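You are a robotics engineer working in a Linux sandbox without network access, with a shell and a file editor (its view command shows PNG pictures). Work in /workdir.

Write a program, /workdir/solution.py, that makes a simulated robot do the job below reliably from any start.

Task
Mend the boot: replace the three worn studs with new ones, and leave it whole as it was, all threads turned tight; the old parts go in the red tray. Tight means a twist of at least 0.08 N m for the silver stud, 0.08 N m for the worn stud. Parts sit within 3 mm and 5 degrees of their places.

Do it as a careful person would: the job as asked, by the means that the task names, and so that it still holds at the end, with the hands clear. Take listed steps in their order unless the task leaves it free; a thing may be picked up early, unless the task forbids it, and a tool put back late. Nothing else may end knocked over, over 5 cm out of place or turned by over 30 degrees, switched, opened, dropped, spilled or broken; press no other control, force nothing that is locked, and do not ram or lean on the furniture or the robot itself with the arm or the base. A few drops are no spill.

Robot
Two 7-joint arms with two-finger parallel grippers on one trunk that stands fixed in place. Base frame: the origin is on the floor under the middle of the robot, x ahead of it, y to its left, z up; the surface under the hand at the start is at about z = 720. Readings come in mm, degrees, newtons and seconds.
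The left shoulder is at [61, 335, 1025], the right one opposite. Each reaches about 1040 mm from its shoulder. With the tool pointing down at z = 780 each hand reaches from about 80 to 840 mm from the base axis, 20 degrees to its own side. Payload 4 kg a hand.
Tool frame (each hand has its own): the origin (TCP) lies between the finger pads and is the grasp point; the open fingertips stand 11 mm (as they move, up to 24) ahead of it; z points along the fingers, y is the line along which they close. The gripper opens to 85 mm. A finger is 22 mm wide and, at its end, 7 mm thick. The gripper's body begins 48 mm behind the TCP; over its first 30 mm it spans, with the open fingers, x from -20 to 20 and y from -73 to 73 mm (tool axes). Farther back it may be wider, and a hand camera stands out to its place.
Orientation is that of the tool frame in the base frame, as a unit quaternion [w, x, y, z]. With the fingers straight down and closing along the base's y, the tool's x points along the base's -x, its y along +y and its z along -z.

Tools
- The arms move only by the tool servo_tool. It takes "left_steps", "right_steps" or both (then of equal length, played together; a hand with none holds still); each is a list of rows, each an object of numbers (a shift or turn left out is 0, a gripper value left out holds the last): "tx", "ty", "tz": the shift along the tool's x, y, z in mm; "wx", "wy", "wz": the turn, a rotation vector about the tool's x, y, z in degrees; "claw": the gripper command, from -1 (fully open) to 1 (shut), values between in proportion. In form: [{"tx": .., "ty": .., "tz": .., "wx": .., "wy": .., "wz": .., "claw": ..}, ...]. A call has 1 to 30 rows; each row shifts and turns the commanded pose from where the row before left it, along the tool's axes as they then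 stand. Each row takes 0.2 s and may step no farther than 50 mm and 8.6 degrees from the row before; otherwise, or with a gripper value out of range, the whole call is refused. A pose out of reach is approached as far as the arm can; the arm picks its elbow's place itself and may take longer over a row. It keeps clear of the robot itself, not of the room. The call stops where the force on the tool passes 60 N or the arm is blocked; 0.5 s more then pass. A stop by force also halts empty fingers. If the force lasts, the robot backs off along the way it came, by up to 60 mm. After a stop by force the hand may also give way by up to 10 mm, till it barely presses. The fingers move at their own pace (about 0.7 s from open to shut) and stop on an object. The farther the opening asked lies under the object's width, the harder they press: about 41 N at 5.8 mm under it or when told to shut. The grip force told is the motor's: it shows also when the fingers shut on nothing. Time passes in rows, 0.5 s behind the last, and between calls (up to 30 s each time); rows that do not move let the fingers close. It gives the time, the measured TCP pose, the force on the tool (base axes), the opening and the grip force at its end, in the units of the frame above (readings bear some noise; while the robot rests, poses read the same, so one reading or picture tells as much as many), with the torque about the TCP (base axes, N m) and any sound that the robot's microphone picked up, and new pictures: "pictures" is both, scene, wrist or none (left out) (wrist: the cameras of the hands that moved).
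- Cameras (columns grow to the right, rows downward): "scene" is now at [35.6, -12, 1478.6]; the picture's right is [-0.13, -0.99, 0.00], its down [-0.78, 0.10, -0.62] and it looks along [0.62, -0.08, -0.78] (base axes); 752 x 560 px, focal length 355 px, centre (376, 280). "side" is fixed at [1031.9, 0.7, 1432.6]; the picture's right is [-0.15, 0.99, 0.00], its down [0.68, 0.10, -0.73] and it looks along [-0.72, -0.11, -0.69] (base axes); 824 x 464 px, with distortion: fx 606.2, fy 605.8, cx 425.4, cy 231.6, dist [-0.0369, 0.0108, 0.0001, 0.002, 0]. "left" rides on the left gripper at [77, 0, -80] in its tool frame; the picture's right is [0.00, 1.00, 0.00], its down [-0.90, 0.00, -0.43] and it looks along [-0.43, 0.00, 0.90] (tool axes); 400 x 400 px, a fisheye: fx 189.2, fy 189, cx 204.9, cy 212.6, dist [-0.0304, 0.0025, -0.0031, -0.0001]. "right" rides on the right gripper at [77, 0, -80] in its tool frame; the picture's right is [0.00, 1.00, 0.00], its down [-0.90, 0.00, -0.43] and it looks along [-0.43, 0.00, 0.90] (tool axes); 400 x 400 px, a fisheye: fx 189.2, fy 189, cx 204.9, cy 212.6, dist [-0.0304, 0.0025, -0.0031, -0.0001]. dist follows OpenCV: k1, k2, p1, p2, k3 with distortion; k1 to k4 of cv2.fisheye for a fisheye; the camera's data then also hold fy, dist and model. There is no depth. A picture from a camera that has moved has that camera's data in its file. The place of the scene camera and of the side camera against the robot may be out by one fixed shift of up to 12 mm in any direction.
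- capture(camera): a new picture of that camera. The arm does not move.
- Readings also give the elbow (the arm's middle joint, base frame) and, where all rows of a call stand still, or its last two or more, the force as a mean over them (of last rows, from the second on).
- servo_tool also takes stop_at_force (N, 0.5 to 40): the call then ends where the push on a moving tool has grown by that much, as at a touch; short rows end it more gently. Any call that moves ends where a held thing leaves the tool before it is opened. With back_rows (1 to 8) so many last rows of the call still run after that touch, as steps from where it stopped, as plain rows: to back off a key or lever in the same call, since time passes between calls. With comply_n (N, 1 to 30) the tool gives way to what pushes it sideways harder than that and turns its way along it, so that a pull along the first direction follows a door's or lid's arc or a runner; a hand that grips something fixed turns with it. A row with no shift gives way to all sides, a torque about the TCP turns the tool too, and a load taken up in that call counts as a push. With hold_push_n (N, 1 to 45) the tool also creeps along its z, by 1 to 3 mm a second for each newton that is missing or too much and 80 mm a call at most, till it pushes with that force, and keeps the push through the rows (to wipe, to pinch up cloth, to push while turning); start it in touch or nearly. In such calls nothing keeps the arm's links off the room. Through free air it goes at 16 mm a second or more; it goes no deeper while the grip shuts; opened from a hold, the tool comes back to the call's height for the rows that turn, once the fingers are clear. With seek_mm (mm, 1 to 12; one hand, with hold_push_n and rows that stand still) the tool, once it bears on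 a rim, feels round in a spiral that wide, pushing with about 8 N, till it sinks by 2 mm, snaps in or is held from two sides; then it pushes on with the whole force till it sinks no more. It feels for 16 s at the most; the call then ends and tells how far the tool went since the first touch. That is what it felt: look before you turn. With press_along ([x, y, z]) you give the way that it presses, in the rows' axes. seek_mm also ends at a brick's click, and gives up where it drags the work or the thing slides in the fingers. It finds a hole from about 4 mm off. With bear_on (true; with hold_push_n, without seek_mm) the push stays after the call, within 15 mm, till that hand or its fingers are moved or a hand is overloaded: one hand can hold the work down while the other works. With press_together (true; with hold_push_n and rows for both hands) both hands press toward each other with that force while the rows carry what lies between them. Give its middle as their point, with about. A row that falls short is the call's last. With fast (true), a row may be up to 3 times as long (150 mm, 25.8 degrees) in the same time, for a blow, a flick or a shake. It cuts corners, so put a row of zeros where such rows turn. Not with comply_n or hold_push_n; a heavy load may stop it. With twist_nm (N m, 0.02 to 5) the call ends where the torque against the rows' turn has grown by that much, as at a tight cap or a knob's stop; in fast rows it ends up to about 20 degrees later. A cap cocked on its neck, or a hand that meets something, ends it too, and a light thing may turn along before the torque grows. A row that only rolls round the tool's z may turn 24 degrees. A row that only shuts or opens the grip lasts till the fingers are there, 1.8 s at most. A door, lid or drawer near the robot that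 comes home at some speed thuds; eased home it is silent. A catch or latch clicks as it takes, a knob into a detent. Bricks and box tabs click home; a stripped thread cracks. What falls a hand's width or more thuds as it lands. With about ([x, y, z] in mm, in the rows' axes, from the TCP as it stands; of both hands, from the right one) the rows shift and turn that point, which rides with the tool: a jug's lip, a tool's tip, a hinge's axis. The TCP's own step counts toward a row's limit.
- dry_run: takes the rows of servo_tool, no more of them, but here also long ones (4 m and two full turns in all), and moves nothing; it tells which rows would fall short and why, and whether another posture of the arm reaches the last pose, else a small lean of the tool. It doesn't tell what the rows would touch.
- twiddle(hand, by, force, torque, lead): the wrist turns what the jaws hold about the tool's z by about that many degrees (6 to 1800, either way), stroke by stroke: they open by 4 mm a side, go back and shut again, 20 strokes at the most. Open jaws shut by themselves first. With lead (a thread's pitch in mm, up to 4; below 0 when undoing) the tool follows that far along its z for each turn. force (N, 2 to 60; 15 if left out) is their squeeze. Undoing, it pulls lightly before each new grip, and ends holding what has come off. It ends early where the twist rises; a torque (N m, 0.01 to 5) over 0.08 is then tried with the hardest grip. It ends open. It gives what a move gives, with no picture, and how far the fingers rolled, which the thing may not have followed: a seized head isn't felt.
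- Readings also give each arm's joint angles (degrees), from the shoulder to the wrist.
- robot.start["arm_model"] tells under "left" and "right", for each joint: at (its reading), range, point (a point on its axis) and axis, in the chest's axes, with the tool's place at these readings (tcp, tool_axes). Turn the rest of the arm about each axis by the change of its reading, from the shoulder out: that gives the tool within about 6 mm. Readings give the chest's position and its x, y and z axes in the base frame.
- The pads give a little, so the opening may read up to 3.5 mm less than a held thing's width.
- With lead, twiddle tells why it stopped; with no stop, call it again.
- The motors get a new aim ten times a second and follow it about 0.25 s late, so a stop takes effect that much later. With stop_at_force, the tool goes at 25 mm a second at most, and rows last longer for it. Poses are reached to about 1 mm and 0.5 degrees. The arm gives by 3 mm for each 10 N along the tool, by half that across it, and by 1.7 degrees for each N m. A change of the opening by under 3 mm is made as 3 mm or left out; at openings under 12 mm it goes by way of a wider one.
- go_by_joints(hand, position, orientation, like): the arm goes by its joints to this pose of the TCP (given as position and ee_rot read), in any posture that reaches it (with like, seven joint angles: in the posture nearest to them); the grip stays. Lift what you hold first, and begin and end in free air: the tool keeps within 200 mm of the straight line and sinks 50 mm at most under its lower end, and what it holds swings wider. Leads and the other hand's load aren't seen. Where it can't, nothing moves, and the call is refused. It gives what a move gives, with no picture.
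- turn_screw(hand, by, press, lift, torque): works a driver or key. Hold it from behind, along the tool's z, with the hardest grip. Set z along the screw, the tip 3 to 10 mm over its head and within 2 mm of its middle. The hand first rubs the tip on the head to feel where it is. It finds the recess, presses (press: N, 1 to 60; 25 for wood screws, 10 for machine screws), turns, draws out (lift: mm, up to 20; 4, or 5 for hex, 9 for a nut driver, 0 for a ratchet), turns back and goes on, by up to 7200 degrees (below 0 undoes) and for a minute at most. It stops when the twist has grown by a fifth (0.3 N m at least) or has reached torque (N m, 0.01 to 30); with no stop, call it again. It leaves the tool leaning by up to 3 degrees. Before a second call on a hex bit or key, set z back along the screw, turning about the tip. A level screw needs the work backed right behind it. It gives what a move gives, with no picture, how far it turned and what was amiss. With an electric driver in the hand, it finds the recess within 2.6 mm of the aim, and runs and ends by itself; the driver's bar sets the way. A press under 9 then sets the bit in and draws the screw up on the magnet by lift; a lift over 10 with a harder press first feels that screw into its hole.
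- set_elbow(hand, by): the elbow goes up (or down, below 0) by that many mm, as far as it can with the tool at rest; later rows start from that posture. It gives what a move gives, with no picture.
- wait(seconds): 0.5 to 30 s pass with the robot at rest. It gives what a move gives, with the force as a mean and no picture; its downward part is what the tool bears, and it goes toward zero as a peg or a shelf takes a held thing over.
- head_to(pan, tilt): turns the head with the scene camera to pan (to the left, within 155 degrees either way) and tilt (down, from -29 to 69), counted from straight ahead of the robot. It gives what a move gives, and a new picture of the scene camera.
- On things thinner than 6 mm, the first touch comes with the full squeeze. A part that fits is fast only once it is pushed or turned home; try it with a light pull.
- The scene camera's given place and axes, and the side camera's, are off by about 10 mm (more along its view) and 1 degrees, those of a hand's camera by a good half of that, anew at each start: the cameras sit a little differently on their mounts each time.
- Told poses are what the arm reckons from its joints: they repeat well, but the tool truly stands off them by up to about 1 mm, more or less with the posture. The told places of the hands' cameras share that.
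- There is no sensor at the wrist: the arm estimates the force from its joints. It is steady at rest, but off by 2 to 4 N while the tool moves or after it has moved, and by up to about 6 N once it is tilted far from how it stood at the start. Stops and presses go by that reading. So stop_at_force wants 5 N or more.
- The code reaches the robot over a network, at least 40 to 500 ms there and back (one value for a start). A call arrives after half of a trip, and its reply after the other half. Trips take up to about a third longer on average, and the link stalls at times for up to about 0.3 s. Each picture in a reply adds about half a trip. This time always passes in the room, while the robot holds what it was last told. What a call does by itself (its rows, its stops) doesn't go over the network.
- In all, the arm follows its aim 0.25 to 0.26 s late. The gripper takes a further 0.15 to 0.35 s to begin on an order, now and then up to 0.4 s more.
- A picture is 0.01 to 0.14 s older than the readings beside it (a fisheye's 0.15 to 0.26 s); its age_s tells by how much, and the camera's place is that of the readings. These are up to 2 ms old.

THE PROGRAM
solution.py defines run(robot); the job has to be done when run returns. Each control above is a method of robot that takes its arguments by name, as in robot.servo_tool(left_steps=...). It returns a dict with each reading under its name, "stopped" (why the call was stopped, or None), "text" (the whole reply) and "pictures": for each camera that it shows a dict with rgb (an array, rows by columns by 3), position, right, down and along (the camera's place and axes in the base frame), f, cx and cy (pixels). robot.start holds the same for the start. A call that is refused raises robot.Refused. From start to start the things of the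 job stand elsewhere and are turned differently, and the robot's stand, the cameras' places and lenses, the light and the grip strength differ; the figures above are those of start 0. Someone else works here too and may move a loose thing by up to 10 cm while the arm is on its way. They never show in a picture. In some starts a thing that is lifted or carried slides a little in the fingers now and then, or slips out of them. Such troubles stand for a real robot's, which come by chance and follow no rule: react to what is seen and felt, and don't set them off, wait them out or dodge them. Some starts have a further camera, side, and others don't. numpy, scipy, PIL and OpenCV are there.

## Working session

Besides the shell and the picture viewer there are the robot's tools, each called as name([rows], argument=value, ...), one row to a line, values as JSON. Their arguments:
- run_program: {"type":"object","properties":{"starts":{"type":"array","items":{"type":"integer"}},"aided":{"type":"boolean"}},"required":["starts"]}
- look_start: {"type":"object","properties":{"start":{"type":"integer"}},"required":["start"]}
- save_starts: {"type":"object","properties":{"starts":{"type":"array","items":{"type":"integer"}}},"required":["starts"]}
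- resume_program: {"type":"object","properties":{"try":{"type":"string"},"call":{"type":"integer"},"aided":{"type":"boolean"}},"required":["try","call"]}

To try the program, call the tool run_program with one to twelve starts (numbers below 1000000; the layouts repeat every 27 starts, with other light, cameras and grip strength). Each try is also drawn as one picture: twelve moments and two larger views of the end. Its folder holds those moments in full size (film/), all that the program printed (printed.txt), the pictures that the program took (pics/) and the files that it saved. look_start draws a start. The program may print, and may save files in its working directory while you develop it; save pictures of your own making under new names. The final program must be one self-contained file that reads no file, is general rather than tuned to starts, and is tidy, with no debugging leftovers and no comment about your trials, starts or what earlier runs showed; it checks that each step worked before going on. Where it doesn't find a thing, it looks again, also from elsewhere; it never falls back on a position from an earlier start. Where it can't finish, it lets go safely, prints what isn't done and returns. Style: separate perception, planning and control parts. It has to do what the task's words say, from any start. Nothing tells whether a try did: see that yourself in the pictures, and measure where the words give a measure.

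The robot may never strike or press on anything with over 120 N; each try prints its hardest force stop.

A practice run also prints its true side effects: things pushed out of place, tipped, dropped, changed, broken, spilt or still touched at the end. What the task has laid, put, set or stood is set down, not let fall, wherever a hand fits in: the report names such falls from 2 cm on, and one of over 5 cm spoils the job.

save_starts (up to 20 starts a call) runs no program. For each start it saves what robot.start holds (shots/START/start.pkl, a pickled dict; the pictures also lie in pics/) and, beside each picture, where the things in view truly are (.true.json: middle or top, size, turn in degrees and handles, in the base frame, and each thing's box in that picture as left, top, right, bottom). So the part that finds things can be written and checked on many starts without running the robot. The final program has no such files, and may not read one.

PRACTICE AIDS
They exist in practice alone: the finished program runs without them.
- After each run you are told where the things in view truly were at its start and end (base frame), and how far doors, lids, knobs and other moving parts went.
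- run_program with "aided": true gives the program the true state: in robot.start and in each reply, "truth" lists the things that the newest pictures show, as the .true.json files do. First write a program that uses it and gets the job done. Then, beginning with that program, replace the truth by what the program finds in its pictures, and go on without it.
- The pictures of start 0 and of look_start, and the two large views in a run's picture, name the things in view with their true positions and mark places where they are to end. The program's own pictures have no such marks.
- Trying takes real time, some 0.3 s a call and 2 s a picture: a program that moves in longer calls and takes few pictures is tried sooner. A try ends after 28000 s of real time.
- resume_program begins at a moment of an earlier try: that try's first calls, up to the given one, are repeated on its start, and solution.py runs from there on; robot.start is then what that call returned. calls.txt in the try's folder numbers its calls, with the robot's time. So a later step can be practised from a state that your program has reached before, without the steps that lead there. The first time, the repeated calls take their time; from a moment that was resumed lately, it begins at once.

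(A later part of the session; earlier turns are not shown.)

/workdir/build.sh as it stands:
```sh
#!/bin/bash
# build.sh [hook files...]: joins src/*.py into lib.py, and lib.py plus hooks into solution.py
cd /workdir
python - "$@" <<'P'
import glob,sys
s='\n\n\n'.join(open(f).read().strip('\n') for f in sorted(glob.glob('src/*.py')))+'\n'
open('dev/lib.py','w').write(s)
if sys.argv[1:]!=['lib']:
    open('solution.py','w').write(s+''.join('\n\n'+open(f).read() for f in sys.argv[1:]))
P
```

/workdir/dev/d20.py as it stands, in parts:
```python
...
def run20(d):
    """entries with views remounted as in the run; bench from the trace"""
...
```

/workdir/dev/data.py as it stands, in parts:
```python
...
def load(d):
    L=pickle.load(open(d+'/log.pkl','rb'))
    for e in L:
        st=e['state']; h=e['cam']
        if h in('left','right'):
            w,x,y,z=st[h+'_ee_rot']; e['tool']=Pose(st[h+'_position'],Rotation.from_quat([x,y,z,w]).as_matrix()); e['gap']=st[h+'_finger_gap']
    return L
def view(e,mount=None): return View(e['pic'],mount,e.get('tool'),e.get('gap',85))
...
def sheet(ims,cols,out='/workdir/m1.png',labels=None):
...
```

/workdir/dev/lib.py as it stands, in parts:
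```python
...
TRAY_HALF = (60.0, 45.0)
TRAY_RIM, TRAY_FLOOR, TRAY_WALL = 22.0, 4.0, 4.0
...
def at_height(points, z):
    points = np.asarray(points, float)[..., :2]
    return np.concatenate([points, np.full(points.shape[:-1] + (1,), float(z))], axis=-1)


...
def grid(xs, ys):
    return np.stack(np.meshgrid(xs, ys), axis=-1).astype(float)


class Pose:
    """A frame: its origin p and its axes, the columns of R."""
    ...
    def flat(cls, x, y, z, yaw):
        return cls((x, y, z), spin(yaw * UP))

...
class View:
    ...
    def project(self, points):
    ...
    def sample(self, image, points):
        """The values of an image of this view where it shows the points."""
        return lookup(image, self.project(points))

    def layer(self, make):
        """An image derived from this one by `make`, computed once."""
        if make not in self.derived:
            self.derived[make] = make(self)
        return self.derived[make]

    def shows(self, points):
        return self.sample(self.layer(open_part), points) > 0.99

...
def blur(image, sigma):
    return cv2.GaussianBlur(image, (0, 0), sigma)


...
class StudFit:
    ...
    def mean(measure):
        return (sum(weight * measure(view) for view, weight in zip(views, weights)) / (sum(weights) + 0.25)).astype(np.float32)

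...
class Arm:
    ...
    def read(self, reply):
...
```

```bash
cd /workdir; cat dev/hook_trace.py dev/hook_log.py dev/d20.py dev/data.py dev/ed.py
```

```text
def _traced(owner, name, show=None):
    f = getattr(owner, name) if owner else globals()[name]
    def g(*a, **k):
        if owner in (Job, Rig): note('>>', name, *[x for x in a[1:] if isinstance(x, (int, str))]); SPY.tag = name
        elif owner is None and not show: note(' >', name)
        try: r = f(*a, **k)
        except Trouble as t: note('!!', name, t); raise
        except Exception: note('!!', name, 'EXC', traceback.format_exc()[-700:]); raise
        if show: note('  =', name, show(r, *a))
        return r
    if owner: setattr(owner, name, g)
    else: globals()[name] = g
def _st(s, *a): return s and f'{s.kind} {s.middle.round(1)} h{wrap(s.heading):.0f} t{s.tilt:.0f} s{s.score:.2f}'
def _po(p): return f'{p.p.round(1)} f{swing_and_facing(p.R)[1]:.0f} lean{angle_between(p.z, -UP):.0f}'
for n in 'take_stock pick lay_on_block raise_stud stand_new_stud put_in_tray count_strays clear_stray reach_stud remove_worn bring_new resume_new advance begin review recover end'.split(): _traced(Job, n)
for n in 'find_bench measure_camera feel_block survey still_there look_in_tray check_tray inspect_socket'.split(): _traced(Rig, n)
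_traced(Rig, 'examine', _st)
for n in ('stand_in_hole', 'unscrew', 'start_thread', 'descend'): _traced(None, n)
_traced(None, 'tighten', lambda r, *a: r); _traced(None, 'seated', lambda r, *a: r); _traced(None, 'touch_down', lambda r, *a: round(r, 1))
_traced(StudFit, 'follow', _st); _traced(None, 'plan_turning', lambda r, *a: (r.lean, round(r.low), round(r.high)))
_traced(None, 'fit_loose_stud', _st); _traced(None, 'fit_seated_stud', _st)
_traced(None, 'find_studs', lambda r, *a: [f'{w:.2f} ' + (_st(s) if s.pose else str(s.middle.round())) for w, s in r[:5]]); _traced(None, 'plan_pick', lambda r, *a: r and (round(r[0], 1), _po(r[1]), round(r[2]))); _traced(None, 'plan_laying', lambda r, *a: _po(r))
_traced(None, 'plan_drop', lambda r, *a: _po(r[0])); _traced(None, 'plan_standing', lambda r, *a: _po(r[0])); _traced(None, 'find_tray', lambda r, *a: r and (r.p.round(1), round(r.yaw)))
_traced(None, 'tray_contents', lambda r, *a: r and np.round(r).tolist()); _traced(None, 'empty_socket', lambda r, v, p: r is not None and (r.round(1), (r - p).round(1)))
_traced(None, 'fit_block', lambda r, *a: (r[0].p.round(1), round(r[0].yaw, 1), r[1].round(1))); _traced(None, 'search_boot', lambda r, *a: (round(r[0], 2), r[1] and r[1].p.round(1)))
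_traced(None, 'brownness', lambda r, *a: r.round(2))
_traced(None, 'comes_free', lambda r, *a: r)
def _inhand(arm, why):
    if not arm.holding or 'truth' not in SPY.start: return
    tag = SPY.tag; SPY.tag = 'held ' + why
    o = arm.robot.capture(camera=arm.side); SPY.tag = tag
    S = [t for t in o.get('truth') or [] if t['name'] in ('silver stud', 'worn stud')]
    t = min(S, key=lambda t: length(np.array(t['centre']) - arm.pose.p), default=None)
    note('  = held', why, t and (arm.pose.local(np.array(t['centre'])).round(1), t['tilt']), 'thought', arm.load and (arm.load.middle.round(1), round(angle_between(arm.pose.R @ arm.load.pose.z, UP))))
_g = Job.gripped
def _gr(s, stud): _g(s, stud); _inhand(s.arm, 'grip')
Job.gripped = _gr
_tr = Arm.travel
def _trav(s, *a, **k): _tr(s, *a, **k); _inhand(s, 'travel')
Arm.travel = _trav
_run = run
def run(robot):
    global SPY
    SPY = Spy(robot)
    try: _run(SPY)
    except Exception: t = traceback.format_exc(); note(t); print(t[-500:])
    finally: SPY.save()
# ---- dev only: logging wrapper
import pickle, traceback, time
import builtins
_out = []
def note(*a): _out.append(' '.join(str(v) for v in a))
class Spy:
    def __init__(s, robot):
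        s._r = robot; s.start = robot.start; s.Refused = robot.Refused; s.log = []; s.tag = ''; s.last = dict(robot.start); s.verbose = True
    def __getattr__(s, name):
        f = getattr(s._r, name)
        def call(**k):
            o = f(**k)
            s.last.update({a: b for a, b in o.items() if a not in ('pictures', 'truth', 'text')})
            for cam, pic in (o.get('pictures') or {}).items():
                s.log.append(dict(tag=s.tag, cam=cam, pic=pic, truth=o.get('truth'), state={a: b for a, b in s.last.items() if a.startswith(('left', 'right', 'time'))}))
            if s.verbose and name != 'capture':
                h = k.get('hand') or ('left' if 'left_steps' in k else 'right')
                note('  .', name[:5], h[0], len(k.get(h + '_steps', [])), {a: b for a, b in k.items() if 'steps' not in a and a != 'hand'} or '', 't', o.get('time_s'), o.get(h + '_position'), 'F', o.get(h + '_ft_force'), 'Mz', (o.get(h + '_moment') or [0] * 3)[2], 'g', o.get(h + '_finger_gap'), 'J', [round(v) for v in o.get(h + '_joint angles', [])], (o['stopped'] or '')[:110], o.get('sound') or '')
            return o
        return call
    def save(s): pickle.dump(s.log, open('log.pkl', 'wb')); open('trace.txt', 'w').write('\n'.join(_out) + '\n')
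from data import *
import re
def run20(d):
    """entries with views remounted as in the run; bench from the trace"""
    L=load(d); tr=open(d+'/trace.txt').read()
    mounts={}; side='right'; blocks=[]
    for l in tr.split('\n'):
        m=re.match(r'  \. \w+ ([lr]) ',l)
        if m: side={'l':'left','r':'right'}[m.group(1)]
        m=re.match(r'  = fit_block \(array\(\[(.*?)\]\), ([-\d.]+), array\(\[(.*?)\]\)\)',l)
        if m: mounts[side]=np.array([float(x) for x in m.group(3).split(',')]); blocks.append(([float(x) for x in m.group(1).split(',')],float(m.group(2))))
    for e in L:
        if e['cam'] in mounts: e['view']=view(e,mounts[e['cam']])
    L=[e for e in L if 'view' in e]
    block=Pose.flat(*blocks[2][0],blocks[2][1])
    sc,boot=search_boot([e for e in L if e['tag']=='survey'][0]['view'],block.p[2]+111)
    bench=Bench(block.p[2]-21,boot,block)
    G=groups(L,'survey'); bench.tray=find_tray([e['view'] for e in G[0]],bench)
    white={}
    for c in mounts:
        V=[e['view'] for e in L if e['cam']==c and e['view'].camera.p[2]>1010]
        white[c]=sole_white(V[:7],boot)
    return L,bench,white
def groups(L,tag):
    out=[];cur=[]
    for e in L:
        if e['tag']==tag: cur.append(e)
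        elif cur: out.append(cur); cur=[]
    return out+([cur] if cur else [])
def loose(G):
    s={}
    for e in G:
        for t in e['truth'] or []:
            if t['name'] in('silver stud','worn stud') and t['centre'][2]<800: s[t['name'],tuple(np.round(np.array(t['centre'])/8))]=t
    return list(s.values())
import pickle,glob,re
from lib import *
from PIL import Image, ImageDraw
def load(d):
    L=pickle.load(open(d+'/log.pkl','rb'))
    for e in L:
        st=e['state']; h=e['cam']
        if h in('left','right'):
            w,x,y,z=st[h+'_ee_rot']; e['tool']=Pose(st[h+'_position'],Rotation.from_quat([x,y,z,w]).as_matrix()); e['gap']=st[h+'_finger_gap']
    return L
def view(e,mount=None): return View(e['pic'],mount,e.get('tool'),e.get('gap',85))
def runs(pat='01[345]'): return [d for d in sorted(glob.glob(f'/workdir/runs/{pat}_start*')) if len(glob.glob(d+'/pics/*right.png'))>15]
def things(L,name):
    s={}
    for e in L:
        for t in e['truth'] or []:
            if t['name']==name: s[tuple(np.round(np.array(t.get('centre',t.get('top')))/8))]=t
    return list(s.values())
def sheet(ims,cols,out='/workdir/m1.png',labels=None):
    ims=[np.clip(m,0,255).astype('u1') for m in ims]; ims=[np.dstack([m]*3) if m.ndim==2 else m for m in ims]
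    h=max(m.shape[0] for m in ims); w=max(m.shape[1] for m in ims)
    W=Image.new('RGB',(w*cols,h*((len(ims)+cols-1)//cols)))
    for i,m in enumerate(ims):
        m=Image.fromarray(m)
        if labels: ImageDraw.Draw(m).text((2,2),str(labels[i]),fill=(255,0,255))
        W.paste(m,((i%cols)*w,(i//cols)*h))
    W.save(out)
def crop(v,P,r=24,s=4,pts=None,img=None):
    u=v.project(np.array(P,float)).round()
    M=np.array([[1/s,0,u[0]-r],[0,1/s,u[1]-r]])
    m=cv2.warpAffine(v.rgb if img is None else img,M,(2*r*s,2*r*s),flags=cv2.INTER_CUBIC|cv2.WARP_INVERSE_MAP)
    m=np.clip(m,0,255).astype('u1'); m=np.dstack([m]*3) if m.ndim==2 else m.copy()
    if pts is not None:
        for q in ((v.project(pts)-u+r)*s).round().astype(int).reshape(-1,2):
            if 0<=q[0]<2*r*s and 0<=q[1]<2*r*s: m[q[1],q[0]]=(0,255,0)
    return m
import os
def setup(d):
    L=load(d)
    f=d+'/cal.pkl'
    if not os.path.exists(f):
        sc,boot=search_boot(view(L[1]),852)
        V=[view(e) for e in L if e['tag'] in ('block','survey','over')]
        block,m=fit_block(V,boot*Pose.flat(*BLOCK_FROM_BOOT,BLOCK_TOP-SOLE_TOP,0))
        pickle.dump((block.p,block.yaw,m),open(f,'wb'))
    p,yaw,m=pickle.load(open(f,'rb')); block=Pose.flat(*p,yaw)
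    boot=block*Pose.flat(*BLOCK_FROM_BOOT,BLOCK_TOP-SOLE_TOP,0).inverse()
    for e in L[1:]: e['view']=view(e,m)
    return L,Bench(720,boot,block),m
def studs(L):
    S=[t for t in things(L,'silver stud') if t['centre'][2]<800]; out=[]
    for tag in ('stud0','stud1','stud2'):
        V=[e['view'] for e in L if e['tag']==tag]
        if V: out.append((min(S,key=lambda t:sum(apart(v.tool.p,t['centre']) for v in V)),V))
    return out
def sub(f,a,b,n=1):
    f='/workdir/src/'+f if not f.startswith('/') else f
    s=open(f).read(); assert s.count(a)>=1,(f,a); assert n==0 or s.count(a)==1,('many',f,a); open(f,'w').write(s.replace(a,b))
def between(f,a,b,new):
    f='/workdir/src/'+f if not f.startswith('/') else f
    s=open(f).read(); i=s.index(a); j=s.index(b,i) if b else len(s); open(f,'w').write(s[:i]+new+s[j:])
```

```bash
cd /workdir; for s in 105 102 110; do echo == $s; grep -E "find_studs|!!|= examine|fit_loose|follow|>> (advance|pick|raise)" runs/022_start$s/trace.txt | grep -vE "!! (advance|stand_new|put_in|remove|pick the stud|raise_stud the stud is)" | cut -c1-330; done; cat runs/022_start105/printed.txt | tail -30 | cut -c1-400
```

```text
== 105
  = find_studs ['0.40 new [ 678.9 -281.6  737.5] h-91 t89 s1.31', '0.31 new [ 758.8 -443.3  737.7] h74 t93 s1.34', '0.30 new [ 585.4 -446.4  859.4] h-92 t112 s1.03', '0.30 new [ 585.2 -498.5  859.8] h-96 t109 s1.11', '0.22 new [ 491.5 -330.9  737.3] h-38 t90 s0.99']
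>> advance 3
  = fit_loose_stud new [ 679.  -281.5  738. ] h-90 t92 s1.41
  = examine new [ 679.  -281.5  738. ] h-90 t92 s1.41
>> pick
  = follow new [ 678.4 -281.5  737.4] h-89 t92 s1.38
  = fit_loose_stud new [ 735.5 -260.9  749.5] h130 t93 s1.27
  = examine new [ 735.5 -260.9  749.5] h130 t93 s1.27
>> raise_stud
  = follow new [ 735.5 -261.   749.5] h128 t93 s1.14
  = fit_loose_stud new [ 710.  -285.7  746.9] h45 t0 s1.34
  = examine new [ 710.  -285.7  746.9] h45 t0 s1.34
!! check_tray the tray is no longer where it was
  = find_studs ['0.29 new [ 710.9 -287.1  750.8] h150 t35 s0.93', '0.27 new [ 758.1 -443.4  739.1] h85 t37 s1.16', '0.24 new [ 491.8 -331.2  737.4] h-38 t90 s0.98', '0.04 [ 619. -482.  860.]', '0.04 [ 556. -404.  860.]']
>> advance 3
  = fit_loose_stud new [ 710.1 -285.9  746.9] h-20 t0 s1.47
  = examine new [ 710.1 -285.9  746.9] h-20 t0 s1.47
>> advance 0
  = fit_loose_stud new [ 702.1 -274.1  749.9] h111 t115 s0.07
!! examine the new stud is not where it was seen
  = find_studs ['0.30 new [ 585.3 -448.8  859.6] h-93 t112 s1.04', '0.29 new [ 585.6 -498.4  859.7] h-94 t109 s1.12', '0.26 new [ 758.1 -443.6  739. ] h88 t37 s1.13', '0.24 new [ 491.6 -331.   737.4] h-37 t90 s1.02', '0.13 [ 695. -557.  741.]']
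>> advance 0
  = fit_loose_stud new [ 589.6 -444.   860.1] h99 t115 s1.25
  = examine new [ 589.6 -444.   860.1] h99 t115 s1.25
>> pick
  = follow new [ 591.8 -447.3  861. ] h89 t115 s1.46
!! still_there the stud is no longer where it was
  = find_studs ['0.37 new [ 585.5 -477.3  859.6] h-93 t111 s1.16', '0.25 new [ 758.7 -443.6  737.2] h73 t91 s1.08', '0.25 new [ 491.8 -331.2  737.3] h-39 t90 s0.98', '0.06 new [ 585.1 -453.7  859.7] h-92 t112 s0.80', '0.04 [ 631. -365.  860.]']
>> advance 0
  = fit_loose_stud new [ 589.8 -465.2  859.8] h81 t113 s1.30
  = examine new [ 589.8 -465.2  859.8] h81 t113 s1.30
>> pick
  = follow new [ 588.6 -461.4  860.9] h76 t113 s1.20
!! still_there the stud is no longer where it was
  = find_studs ['0.32 new [ 585.4 -499.1  859.8] h-94 t109 s1.15', '0.30 new [ 585.3 -449.2  859.7] h-92 t111 s1.04', '0.29 new [ 625.6 -506.   861.6] h-123 t35 s1.22', '0.27 new [ 758.  -443.6  739.2] h88 t37 s1.16', '0.24 new [ 491.9 -331.1  737.2] h-39 t90 s0.99']
>> advance 4
  = fit_loose_stud new [ 590.7 -500.4  860.2] h-91 t115 s1.24
  = examine new [ 590.7 -500.4  860.2] h-91 t115 s1.24
>> pick
  = follow new [ 593.1 -497.2  861.1] h-104 t115 s1.32
!! still_there the stud is no longer where it was
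  = find_studs ['0.32 new [ 585.6 -499.8  859.7] h-86 t114 s1.19', '0.31 new [ 585.4 -447.3  859.7] h-92 t112 s1.05', '0.26 new [ 758.  -443.9  738.9] h84 t37 s1.14', '0.23 new [ 491.8 -330.9  737.3] h-38 t90 s0.98', '0.13 [ 694. -557.  741.]']
>> advance 4
  = fit_loose_stud new [ 768.9 -448.4  738.4] h168 t118 s-0.27
!! examine the new stud is not where it was seen
  = find_studs ['0.48 new [ 717.7 -375.7  738.4] h136 t36 s1.20', '0.39 new [ 585.5 -470.6  859.7] h-91 t110 s1.19', '0.26 new [ 491.5 -331.   737.4] h-39 t91 s0.99', '0.06 new [ 585.3 -452.   859.7] h-92 t112 s0.83', '0.04 [ 631. -365.  860.]']
>> advance 4
  = fit_loose_stud new [ 718.3 -375.6  737.6] h127 t92 s1.44
  = examine new [ 718.3 -375.6  737.6] h127 t92 s1.44
>> pick
  = follow new [ 718.6 -375.4  737.4] h127 t92 s1.52
  = fit_loose_stud new [ 735.3 -310.3  749.2] h118 t91 s1.34
  = examine new [ 735.3 -310.3  749.2] h118 t91 s1.34
>> raise_stud
  = follow new [ 735.5 -310.5  749.4] h117 t91 s1.20
  = fit_loose_stud new [ 760.1 -335.9  746.9] h27 t0 s1.41
  = examine new [ 760.1 -335.9  746.9] h27 t0 s1.41
>> advance 4
  = fit_loose_stud new [ 760.1 -335.9  746.9] h27 t0 s1.36
  = examine new [ 760.1 -335.9  746.9] h27 t0 s1.36
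>> advance 0
  = fit_loose_stud new [ 492.  -331.1  737.1] h-41 t92 s1.19
  = examine new [ 492.  -331.1  737.1] h-41 t92 s1.19
>> pick
  = follow new [ 492.1 -331.2  737.5] h-42 t92 s1.14
  = fit_loose_stud new [ 735.4 -311.6  749.6] h112 t92 s1.23
  = examine new [ 735.4 -311.6  749.6] h112 t92 s1.23
>> raise_stud
  = follow new [ 735.6 -311.4  749.4] h108 t92 s1.18
  = fit_loose_stud new [ 710.3 -336.4  746.9] h-11 t0 s1.48
  = examine new [ 710.3 -336.4  746.9] h-11 t0 s1.48
>> advance 0
  = fit_loose_stud new [ 710.5 -336.5  746.9] h-10 t0 s1.51
  = examine new [ 710.5 -336.5  746.9] h-10 t0 s1.51
  = find_studs ['0.33 new [ 585.8 -449.2  859.5] h-91 t112 s1.05', '0.31 new [ 586.1 -501.9  859.4] h-86 t114 s1.15', '0.12 [ 695. -557.  741.]', '0.09 [ 746. -554.  741.]', '0.04 [ 620. -483.  860.]']
== 102
  = find_studs ['0.35 new [ 581.2 -150.1  738.9] h-151 t41 s1.44', '0.30 new [659.  -51.6 859.7] h99 t112 s1.10', '0.29 new [ 585.8 -357.6  737.5] h-159 t90 s1.35', '0.24 new [707.3  67.1 739.9] h35 t180 s1.08', '0.08 new [658.1 -81.4 859.7] h92 t109 s0.97']
>> advance 0
  = fit_loose_stud new [ 580.7 -149.6  737.5] h-149 t89 s1.35
  = examine new [ 580.7 -149.6  737.5] h-149 t89 s1.35
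>> pick
  = follow new [ 580.8 -150.   737.5] h-147 t89 s1.50
  = fit_loose_stud new [ 518.7 -237.9  749.6] h95 t87 s1.33
  = examine new [ 518.7 -237.9  749.6] h95 t87 s1.33
>> raise_stud
  = follow new [ 518.2 -237.9  749.7] h101 t87 s1.17
  = fit_loose_stud new [ 491.  -265.   746.9] h43 t0 s1.30
  = examine new [ 491.  -265.   746.9] h43 t0 s1.30
>> advance 0
  = fit_loose_stud new [ 491.2 -264.7  746.9] h-17 t0 s1.26
  = examine new [ 491.2 -264.7  746.9] h-17 t0 s1.26
>> advance 3
  = fit_loose_stud new [662.7 -60.1 860.1] h93 t113 s1.23
  = examine new [662.7 -60.1 860.1] h93 t113 s1.23
>> pick
  = follow new [660.2 -62.9 860.9] h81 t113 s1.32
!! still_there the stud is no longer where it was
  = find_studs ['0.30 new [660.1 -66.3 859.8] h99 t110 s1.08', '0.25 new [ 586.1 -357.1  738.7] h-173 t39 s1.10', '0.24 new [707.5  67.3 739.9] h33 t180 s1.07', '0.08 [518.  90. 741.]', '0.01 [ 581. -149.  737.]']
>> advance 3
  = fit_loose_stud new [663.3 -66.4 859.8] h-79 t113 s1.15
  = examine new [663.3 -66.4 859.8] h-79 t113 s1.15
>> pick
  = follow new [661.8 -69.7 860.9] h-82 t113 s1.25
!! still_there the stud is no longer where it was
  = find_studs ['0.30 new [ 659.9 -109.8  859.8] h82 t115 s1.12', '0.27 new [ 584.6 -357.2  739.9] h29 t180 s1.16', '0.26 new [664.4 -57.7 859. ] h82 t91 s1.10', '0.24 new [706.6  70.2 738.5] h-61 t35 s1.03', '0.02 [674.  28. 860.]']
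>> advance 3
  = fit_loose_stud new [ 663.6 -105.9  860.1] h-104 t114 s1.17
  = examine new [ 663.6 -105.9  860.1] h-104 t114 s1.17
>> pick
  = follow new [ 664.4 -103.8  860.9] h-89 t114 s1.50
!! pick the fingers shut to 0 mm, which is not a stud
  = find_studs ['0.29 new [659.8 -62.  859.7] h98 t109 s1.08', '0.25 new [ 586.  -357.1  738.7] h-161 t37 s1.10', '0.24 new [707.3  67.7 739.9] h25 t180 s1.07', '0.08 new [658.8 -92.  859.7] h88 t110 s0.97', '0.07 [518.  90. 741.]']
>> advance 4
  = fit_loose_stud new [ 586.1 -357.1  737.1] h-158 t92 s1.27
  = examine new [ 586.1 -357.1  737.1] h-158 t92 s1.27
>> pick
  = follow new [ 586.1 -357.4  737.5] h-158 t92 s1.11
  = fit_loose_stud new [ 518.  -240.5  749.4] h-82 t94 s1.20
  = examine new [ 518.  -240.5  749.4] h-82 t94 s1.20
>> raise_stud
  = follow new [ 517.8 -240.1  749.5] h-82 t94 s1.18
  = fit_loose_stud new [ 491.3 -264.4  746.9] h-18 t0 s1.29
  = examine new [ 491.3 -264.4  746.9] h-18 t0 s1.29
>> advance 4
  = fit_loose_stud new [ 491.4 -264.6  746.9] h33 t0 s1.22
  = examine new [ 491.4 -264.6  746.9] h33 t0 s1.22
>> advance 3
  = fit_loose_stud new [707.1  69.1 737.2] h-38 t91 s1.26
  = examine new [707.1  69.1 737.2] h-38 t91 s1.26
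>> pick
  = follow new [705.9  69.2 737.4] h-35 t91 s1.58
  = fit_loose_stud new [ 514.9 -239.7  749.2] h98 t87 s1.32
  = examine new [ 514.9 -239.7  749.2] h98 t87 s1.32
>> raise_stud
  = follow new [ 514.7 -239.7  749.6] h102 t87 s1.14
  = fit_loose_stud new [ 491.7 -264.4  746.9] h-17 t0 s1.25
  = examine new [ 491.7 -264.4  746.9] h-17 t0 s1.25
>> advance 3
  = fit_loose_stud new [ 492.  -264.6  746.9] h44 t0 s1.30
  = examine new [ 492.  -264.6  746.9] h44 t0 s1.30
  = find_studs ['0.30 new [662.3 -56.5 859.8] h98 t108 s1.07', '0.06 [519.  22. 741.]', '0.06 [519.  91. 741.]', '0.05 [519.  58. 741.]', '0.02 [708.  64. 737.]']
== 110
  = find_studs ['0.42 new [ 582.  -177.5  737.4] h142 t96 s1.23', '0.26 new [656.2  37.4 859.3] h94 t106 s1.01', '0.24 new [ 459.2 -193.9  737.7] h174 t111 s1.05', '0.14 new [ 489.2 -275.7  730.5] h-2 t0 s0.76', '0.02 [537.  16. 737.]']
>> advance 0
  = fit_loose_stud new [ 581.7 -176.8  736.8] h142 t91 s1.29
  = examine new [ 581.7 -176.8  736.8] h142 t91 s1.29
>> pick
  = follow new [ 581.3 -177.   737. ] h139 t91 s1.34
  = fit_loose_stud new [ 513.9 -140.4  749. ] h-57 t88 s1.23
  = examine new [ 513.9 -140.4  749. ] h-57 t88 s1.23
>> raise_stud
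  = follow new [ 513.7 -140.   749.1] h-61 t88 s1.30
  = fit_loose_stud new [ 489.4 -115.6  746.5] h-0 t0 s1.23
  = examine new [ 489.4 -115.6  746.5] h-0 t0 s1.23
>> advance 0
  = fit_loose_stud new [ 489.4 -115.8  746.5] h58 t0 s1.23
  = examine new [ 489.4 -115.8  746.5] h58 t0 s1.23
>> advance 3
  = fit_loose_stud new [661.1  37.6 859.5] h-90 t113 s1.08
  = examine new [661.1  37.6 859.5] h-90 t113 s1.08
>> pick
  = follow new [658.7  34.4 860.4] h-80 t113 s1.25
!! still_there the stud is no longer where it was
  = find_studs ['0.27 new [ 459.3 -191.2  739.5] h11 t180 s1.04', '0.24 new [663.3  28.2 859. ] h91 t111 s1.09', '0.12 new [ 493.3 -276.5  730.5] h5 t180 s0.76', '0.06 [492.  46. 741.]', '0.06 new [659.8  11.  858.4] h-74 t113 s0.79']
>> advance 3
  = fit_loose_stud new [ 460.2 -193.1  737.7] h173 t111 s1.13
  = examine new [ 460.2 -193.1  737.7] h173 t111 s1.13
>> pick
  = follow new [ 459.4 -193.1  737.5] h175 t111 s0.65
  = fit_loose_stud new [ 519.1 -187.6  748.9] h-64 t88 s1.30
  = examine new [ 519.1 -187.6  748.9] h-64 t88 s1.30
>> raise_stud
  = follow new [ 517.5 -187.9  749.2] h-66 t88 s1.21
  = fit_loose_stud new [ 489.4 -165.9  746.5] h-7 t0 s1.24
  = examine new [ 489.4 -165.9  746.5] h-7 t0 s1.24
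>> advance 3
  = fit_loose_stud new [ 489.3 -165.9  746.5] h-6 t0 s1.30
  = examine new [ 489.3 -165.9  746.5] h-6 t0 s1.30
>> advance 4
  = fit_loose_stud new [ 491.1 -273.9  737. ] h-172 t109 s1.12
  = examine new [ 491.1 -273.9  737. ] h-172 t109 s1.12
>> pick
  = follow new [ 491.2 -273.7  737.5] h-172 t109 s1.08
  = fit_loose_stud new [ 510.8 -140.5  748.9] h-77 t91 s1.22
  = examine new [ 510.8 -140.5  748.9] h-77 t91 s1.22
>> raise_stud
  = follow new [ 510.9 -139.9  749. ] h-80 t91 s1.31
  = fit_loose_stud new [ 488.8 -165.9  746.5] h38 t0 s1.22
  = examine new [ 488.8 -165.9  746.5] h38 t0 s1.22
>> advance 4
  = fit_loose_stud new [ 490.3 -164.6  746.5] h41 t0 s1.19
  = examine new [ 490.3 -164.6  746.5] h41 t0 s1.19
  = find_studs ['0.24 new [663.4  35.6 858.8] h89 t110 s1.10', '0.24 new [663.   20.9 858.9] h93 t110 s1.08', '0.02 [549.  88. 741.]', '0.02 [537.  16. 737.]', '0.02 [522.  67. 741.]']
Setback: the tray is no longer where it was.
Setback: the new stud is not where it was seen.
Setback: the stud is no longer where it was.
Setback: the stud is no longer where it was.
Setback: the stud is no longer where it was.
Setback: the new stud is not where it was seen.
```

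```bash
cd /workdir; ./build.sh lib; cd dev; cat > t_ct.py <<'E'
from d20 import *
L,bench,white=run20('/workdir/runs/022_start105')
E=[e for e in L if e['tag']=='check_tray']
ims=[];lab=[]
tray=Pose.flat(723.4,-542.4,728.9,23)
for e in E[:4]:
    v=e['view']
    places = tray(at_height(grid(*[np.arange(-half + 8, half - 7, 1.0) for half in TRAY_HALF]), TRAY_FLOOR + 8))
    shown, red = v.shows(places), v.sample(v.layer(redness), places)
    im=v.rgb.copy()
    for q in v.project(places[::6,::6][shown[::6,::6]]).round().astype(int): im[q[1],q[0]]=(0,255,0)
    ims.append(im); lab.append('%.2f %.2f med %.2f'%(shown.mean(),(red[shown]>0.25).mean(),np.median(red[shown])))
sheet(ims,4,labels=lab)
E
python t_ct.py
```

```text
(no output)
```

View /workdir/m1.png

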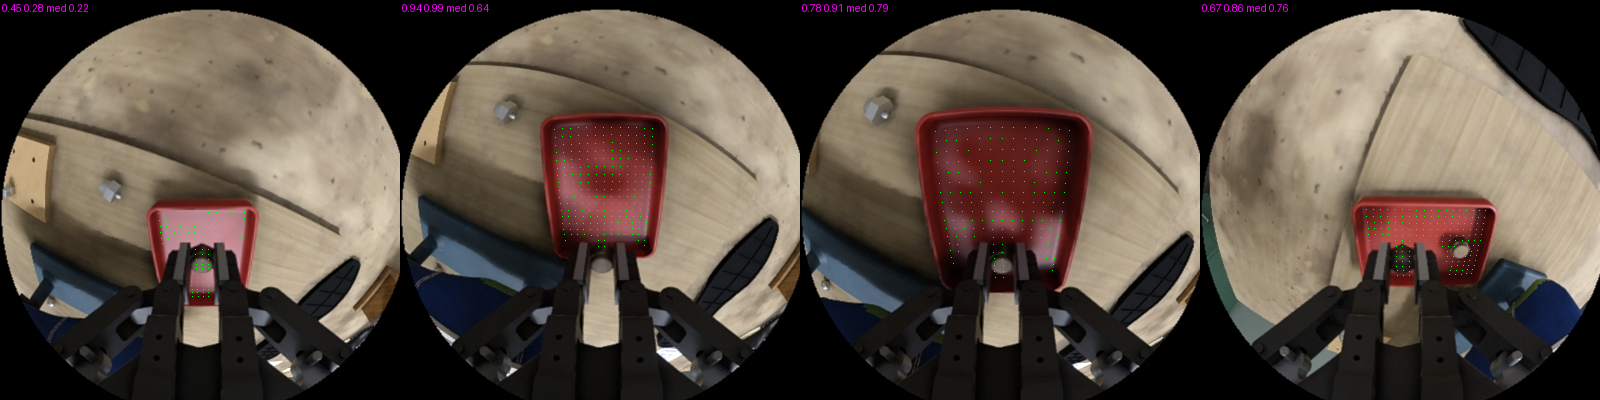

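```bash
cd /workdir/dev; cat > mk_tray.py <<'E'
from d20 import *
out=[]
for d in sorted(glob.glob('/workdir/runs/022_start*')):
    L,bench,white=run20(d)
    tr=open(d+'/trace.txt').read().split('\n')
    trays=[];cur=None;n=0;seq=[]
    for l in tr:
        m=re.match(r'  = find_tray \(array\(\[(.*?)\]\), ([-\d]+)\)',l)
        if m: cur=Pose.flat(*[float(x) for x in m.group(1).split(',')],float(m.group(2)))
        if l.startswith('  = tray_contents'): seq.append((cur,l[18:]))
    E=[e for e in L if e['tag'] in('check_tray','look_in_tray')]
    print(d[-3:],len(E),len(seq),[ (e['tag'][0], None if s[1]=='None' else len(eval(s[1]))) for e,s in zip(E,seq)])
    for e,s in zip(E,seq): out.append(dict(d=d[-3:],tag=e['tag'],view=e['view'],tray=s[0],res=s[1]))
pickle.dump(out,open('tray.pkl','wb'))
E
python mk_tray.py; cat /workdir/src/20_view.py; grep -n "def plan_drop" -A32 /workdir/src/34_plans.py
```

```text
100 10 10 [('l', 0), ('c', 1), ('c', 1), ('l', 1), ('c', 1), ('c', 2), ('l', 2), ('c', 2), ('c', 3), ('l', 3)]
101 10 10 [('l', 0), ('c', 1), ('c', 1), ('l', 1), ('c', 1), ('c', 2), ('l', 2), ('c', 2), ('c', 3), ('l', 3)]
102 10 10 [('l', 0), ('c', 1), ('c', 1), ('l', 1), ('c', 1), ('c', 2), ('l', 2), ('c', 2), ('c', 3), ('l', 3)]
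103 10 10 [('l', 0), ('c', 1), ('c', 1), ('l', 1), ('c', 1), ('c', 3), ('l', 2), ('c', 2), ('c', 4), ('l', 3)]
104 10 10 [('l', 0), ('c', 1), ('c', 1), ('l', 1), ('c', 1), ('c', 4), ('l', 2), ('c', 2), ('c', 5), ('l', 3)]
105 12 12 [('l', 0), ('c', None), ('l', 0), ('c', 1), ('c', 3), ('l', 1), ('c', 2), ('c', 2), ('l', 2), ('c', 2), ('c', 3), ('l', 3)]
106 10 10 [('l', 0), ('c', 0), ('c', 1), ('l', 1), ('c', 1), ('c', 2), ('l', 2), ('c', 2), ('c', 3), ('l', 3)]
107 10 10 [('l', 0), ('c', 0), ('c', 1), ('l', 1), ('c', 1), ('c', 2), ('l', 2), ('c', 3), ('c', 3), ('l', 3)]
108 10 10 [('l', 0), ('c', 0), ('c', 1), ('l', 1), ('c', 2), ('c', 3), ('l', 2), ('c', 3), ('c', 2), ('l', 3)]
109 10 10 [('l', 0), ('c', 2), ('c', 1), ('l', 1), ('c', 1), ('c', 2), ('l', 2), ('c', 2), ('c', 3), ('l', 3)]
110 10 10 [('l', 0), ('c', 0), ('c', 1), ('l', 1), ('c', 3), ('c', 2), ('l', 2), ('c', 3), ('c', 3), ('l', 3)]
111 10 10 [('l', 0), ('c', 1), ('c', 2), ('l', 1), ('c', 1), ('c', 3), ('l', 2), ('c', 2), ('c', 4), ('l', 3)]
# ======================================================================================================
# Perception: pictures
# ======================================================================================================

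class View:
    """A picture and the camera that took it.

    `mount` is the camera's error on its mount (a shift and a turn along its own axes); it is shared by
    all pictures of one camera. `tool` and `gap` tell where the gripper was, for a hand's camera.
    """

    def __init__(self, picture, mount=None, tool=None, gap=FULLY_OPEN):
        self.rgb = picture['rgb'].astype(np.float32)
        self.told = Pose(picture['position'], np.array([picture[k] for k in ('right', 'down', 'along')]).T)
        self.focal = np.array([picture['f'], picture.get('fy', picture['f'])])
        self.centre = np.array([picture['cx'], picture['cy']])
        self.fisheye = picture['dist'] if picture.get('model') == 'fisheye' else None
        self.tool, self.gap = tool, gap
        self.remount(np.zeros(6) if mount is None else mount)

    def remount(self, mount):
        self.camera = self.told * Pose(mount[:3], spin(mount[3:]))
        self.derived = {}

    def project(self, points):
        seen = self.camera.local(points)
        across = length(seen[..., :2]) + 1e-9
        angle = np.arctan2(across, seen[..., 2])
        if self.fisheye is None:
            radius = np.tan(np.minimum(angle, 1.5))
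        else:
            angle = np.minimum(angle, 1.5)
            radius = angle * np.polyval([*self.fisheye[::-1], 1], angle ** 2)
        return self.centre + self.focal * seen[..., :2] * (radius / across)[..., None]

    def sample(self, image, points):
        """The values of an image of this view where it shows the points."""
        return lookup(image, self.project(points))

    def layer(self, make):
        """An image derived from this one by `make`, computed once."""
        if make not in self.derived:
            self.derived[make] = make(self)
        return self.derived[make]

    def shows(self, points):
        return self.sample(self.layer(open_part), points) > 0.99

    def pixel_size(self, point):
        return length(point - self.camera.p) / self.focal[0]


def lookup(image, pixels):
    flat = pixels.reshape(-1, 2).astype(np.float32)
    values = cv2.remap(image, np.resize(flat, (len(flat) // 512 + 1, 512, 2)), None, cv2.INTER_LINEAR)
    return values.reshape(-1, *image.shape[2:])[:len(flat)].reshape(pixels.shape[:-1] + image.shape[2:])


def open_part(view):
    """1 where the picture shows the room, 0 on its rim and on the gripper."""
    mask = np.zeros(view.rgb.shape[:2], np.uint8)
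    mask[2:-2, 2:-2] = 1
    if view.fisheye is not None:
        rows, columns = np.indices(mask.shape)
        mask[np.hypot(columns - view.centre[0], rows - view.centre[1]) > view.focal[0] * 1.0] = 0
    if view.tool is not None:
        for part in gripper_parts(view.gap):
            outline = cv2.convexHull(view.project(view.tool(part)).round().astype(np.int32))
            cv2.fillConvexPoly(mask, outline, 0)
            cv2.polylines(mask, [outline], True, 0, 3)
    return mask.astype(np.float32)


def gripper_parts(gap):
    """The corners of the convex pieces of the gripper, in tool axes: four below and four above."""
    half = gap / 2
    tip = FINGERTIP - 13 * max(0.0, (gap - 36) / (FULLY_OPEN - 36)) ** 2
    finger = [(tip, PAD_HALF, half, half + 7.5), (tip - 7, 12, half, half + 14), (tip - 38, 13, half, half + 15),
              (tip - 51, 20, min(half, 20), min(half + 32, 70)), (-66, 20, 10, max(65, min(half + 32, 73)))]
    body = [(-48, 20, 0, 40), (-66, 30, 0, 45), (-90, 36, 0, 42)]
    return [np.array([(x * half_x, side * y, z) for z, half_x, *ys in pair for y in ys for x in (-1, 1)])
            for sections in (finger, body) for pair in zip(sections, sections[1:]) for side in (-1, 1)]


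def blur(image, sigma):
    return cv2.GaussianBlur(image, (0, 0), sigma)


def drawn(shape, pixels, value=1.0, onto=None):
    """A polygon filled into an image; its corners are given in pixels."""
    onto = np.zeros(shape, np.float32) if onto is None else onto
    return cv2.fillPoly(onto, [np.round(pixels * 16).astype(np.int32)], value, shift=4)
182:def plan_drop(linkage, bench, held, taken):
183-    """The pose that sets a held worn stud on the tray's floor, away from the places taken: (pose, opening)."""
184-    tray, floor, shape, opening = bench.tray, bench.tray.p[2] + TRAY_FLOOR, SHAPES['worn'], 26
185-    options = []
186-    for x, y in itertools.product((-34, -17, 0, 17, 34), (-18, -9, 0, 9, 18)):
187-        place = tray((x, y))
188-        nearest = min([50] + [apart(place, other) for other in taken])
189-        for turn, lean in itertools.product(range(0, 360, 30), (0, 15, 30)) if nearest > 24 else ():
190-            pose = tool_with(place, held(shape.middle), pointing(tray.yaw + turn, lean))
191-            lowest = min(lowest_tip(pose, opening), (pose * held)(shape.edges[0])[:, 2].min())
192-            cost = (50 - nearest) / 10 + lean / 10 - math.hypot(x, y) / 30 + abs(linkage.roll(pose)) / 400
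193-            options.append((cost, pose.shifted((floor - lowest) * UP), opening))
194-    best = cheapest(linkage, Room(bench), options, floor)
195-    if best is None:
196-        raise Trouble('there is no room for the hand in the tray')
197-    return best[1:]
198-
199-
200-@dataclass
201-class Turning:
202-    """How a hand turns the upright stud whose axis goes through `foot`.
203-
204-    The hand keeps its lean, faces between `low` and `high`, and has the stud at `offset` along the tool's x.
205-    """
206-    foot: np.ndarray
207-    lean: float
208-    offset: float
209-    low: float = 0.0
210-    high: float = 0.0
211-    OPENING = 25.0
212-
213-    def grip(self, facing, height=2.0):
214-        """The grasp with the fingertips `height` above the foot."""
```

```bash
cd /workdir/dev; cat > t_tray2.py <<'E'
from d20 import *
T=pickle.load(open('tray.pkl','rb'))
def pink(view):
    image = np.log(blur(view.rgb, 0.7) + 6) @ np.float32([1, -2, 1])
    return image - np.median(image[view.layer(open_part) > 0])
ims=[];lab=[];st=[]
for t in T:
    v,tray=t['view'],t['tray']
    places = tray(at_height(grid(*[np.arange(-half + 8, half - 7, 1.0) for half in TRAY_HALF]), TRAY_FLOOR + 8))
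    shown=v.shows(places); p=v.sample(pink(v),places); r=v.sample(v.layer(redness),places)
    st.append((np.percentile(r[shown],30),t,places,shown,p,r))
st.sort(key=lambda s:s[0])
for _,t,places,shown,p,r in st[:14]+[s for s in st if s[1]['tag']=='look_in_tray'][:10]:
    v=t['view']
    row=np.hstack([v.sample(v.rgb,places),np.dstack([r*shown*400+40]*3),np.dstack([p*shown*400+40]*3)])
    ims.append(cv2.resize(row,None,fx=1.5,fy=1.5)); lab.append(t['d']+t['tag'][0]+' r%.2f p%.2f'%(np.percentile(r[shown],30),np.percentile(p[shown],30)))
sheet(ims,4,labels=lab)
E
python t_tray2.py
```

```text
(no output)
```

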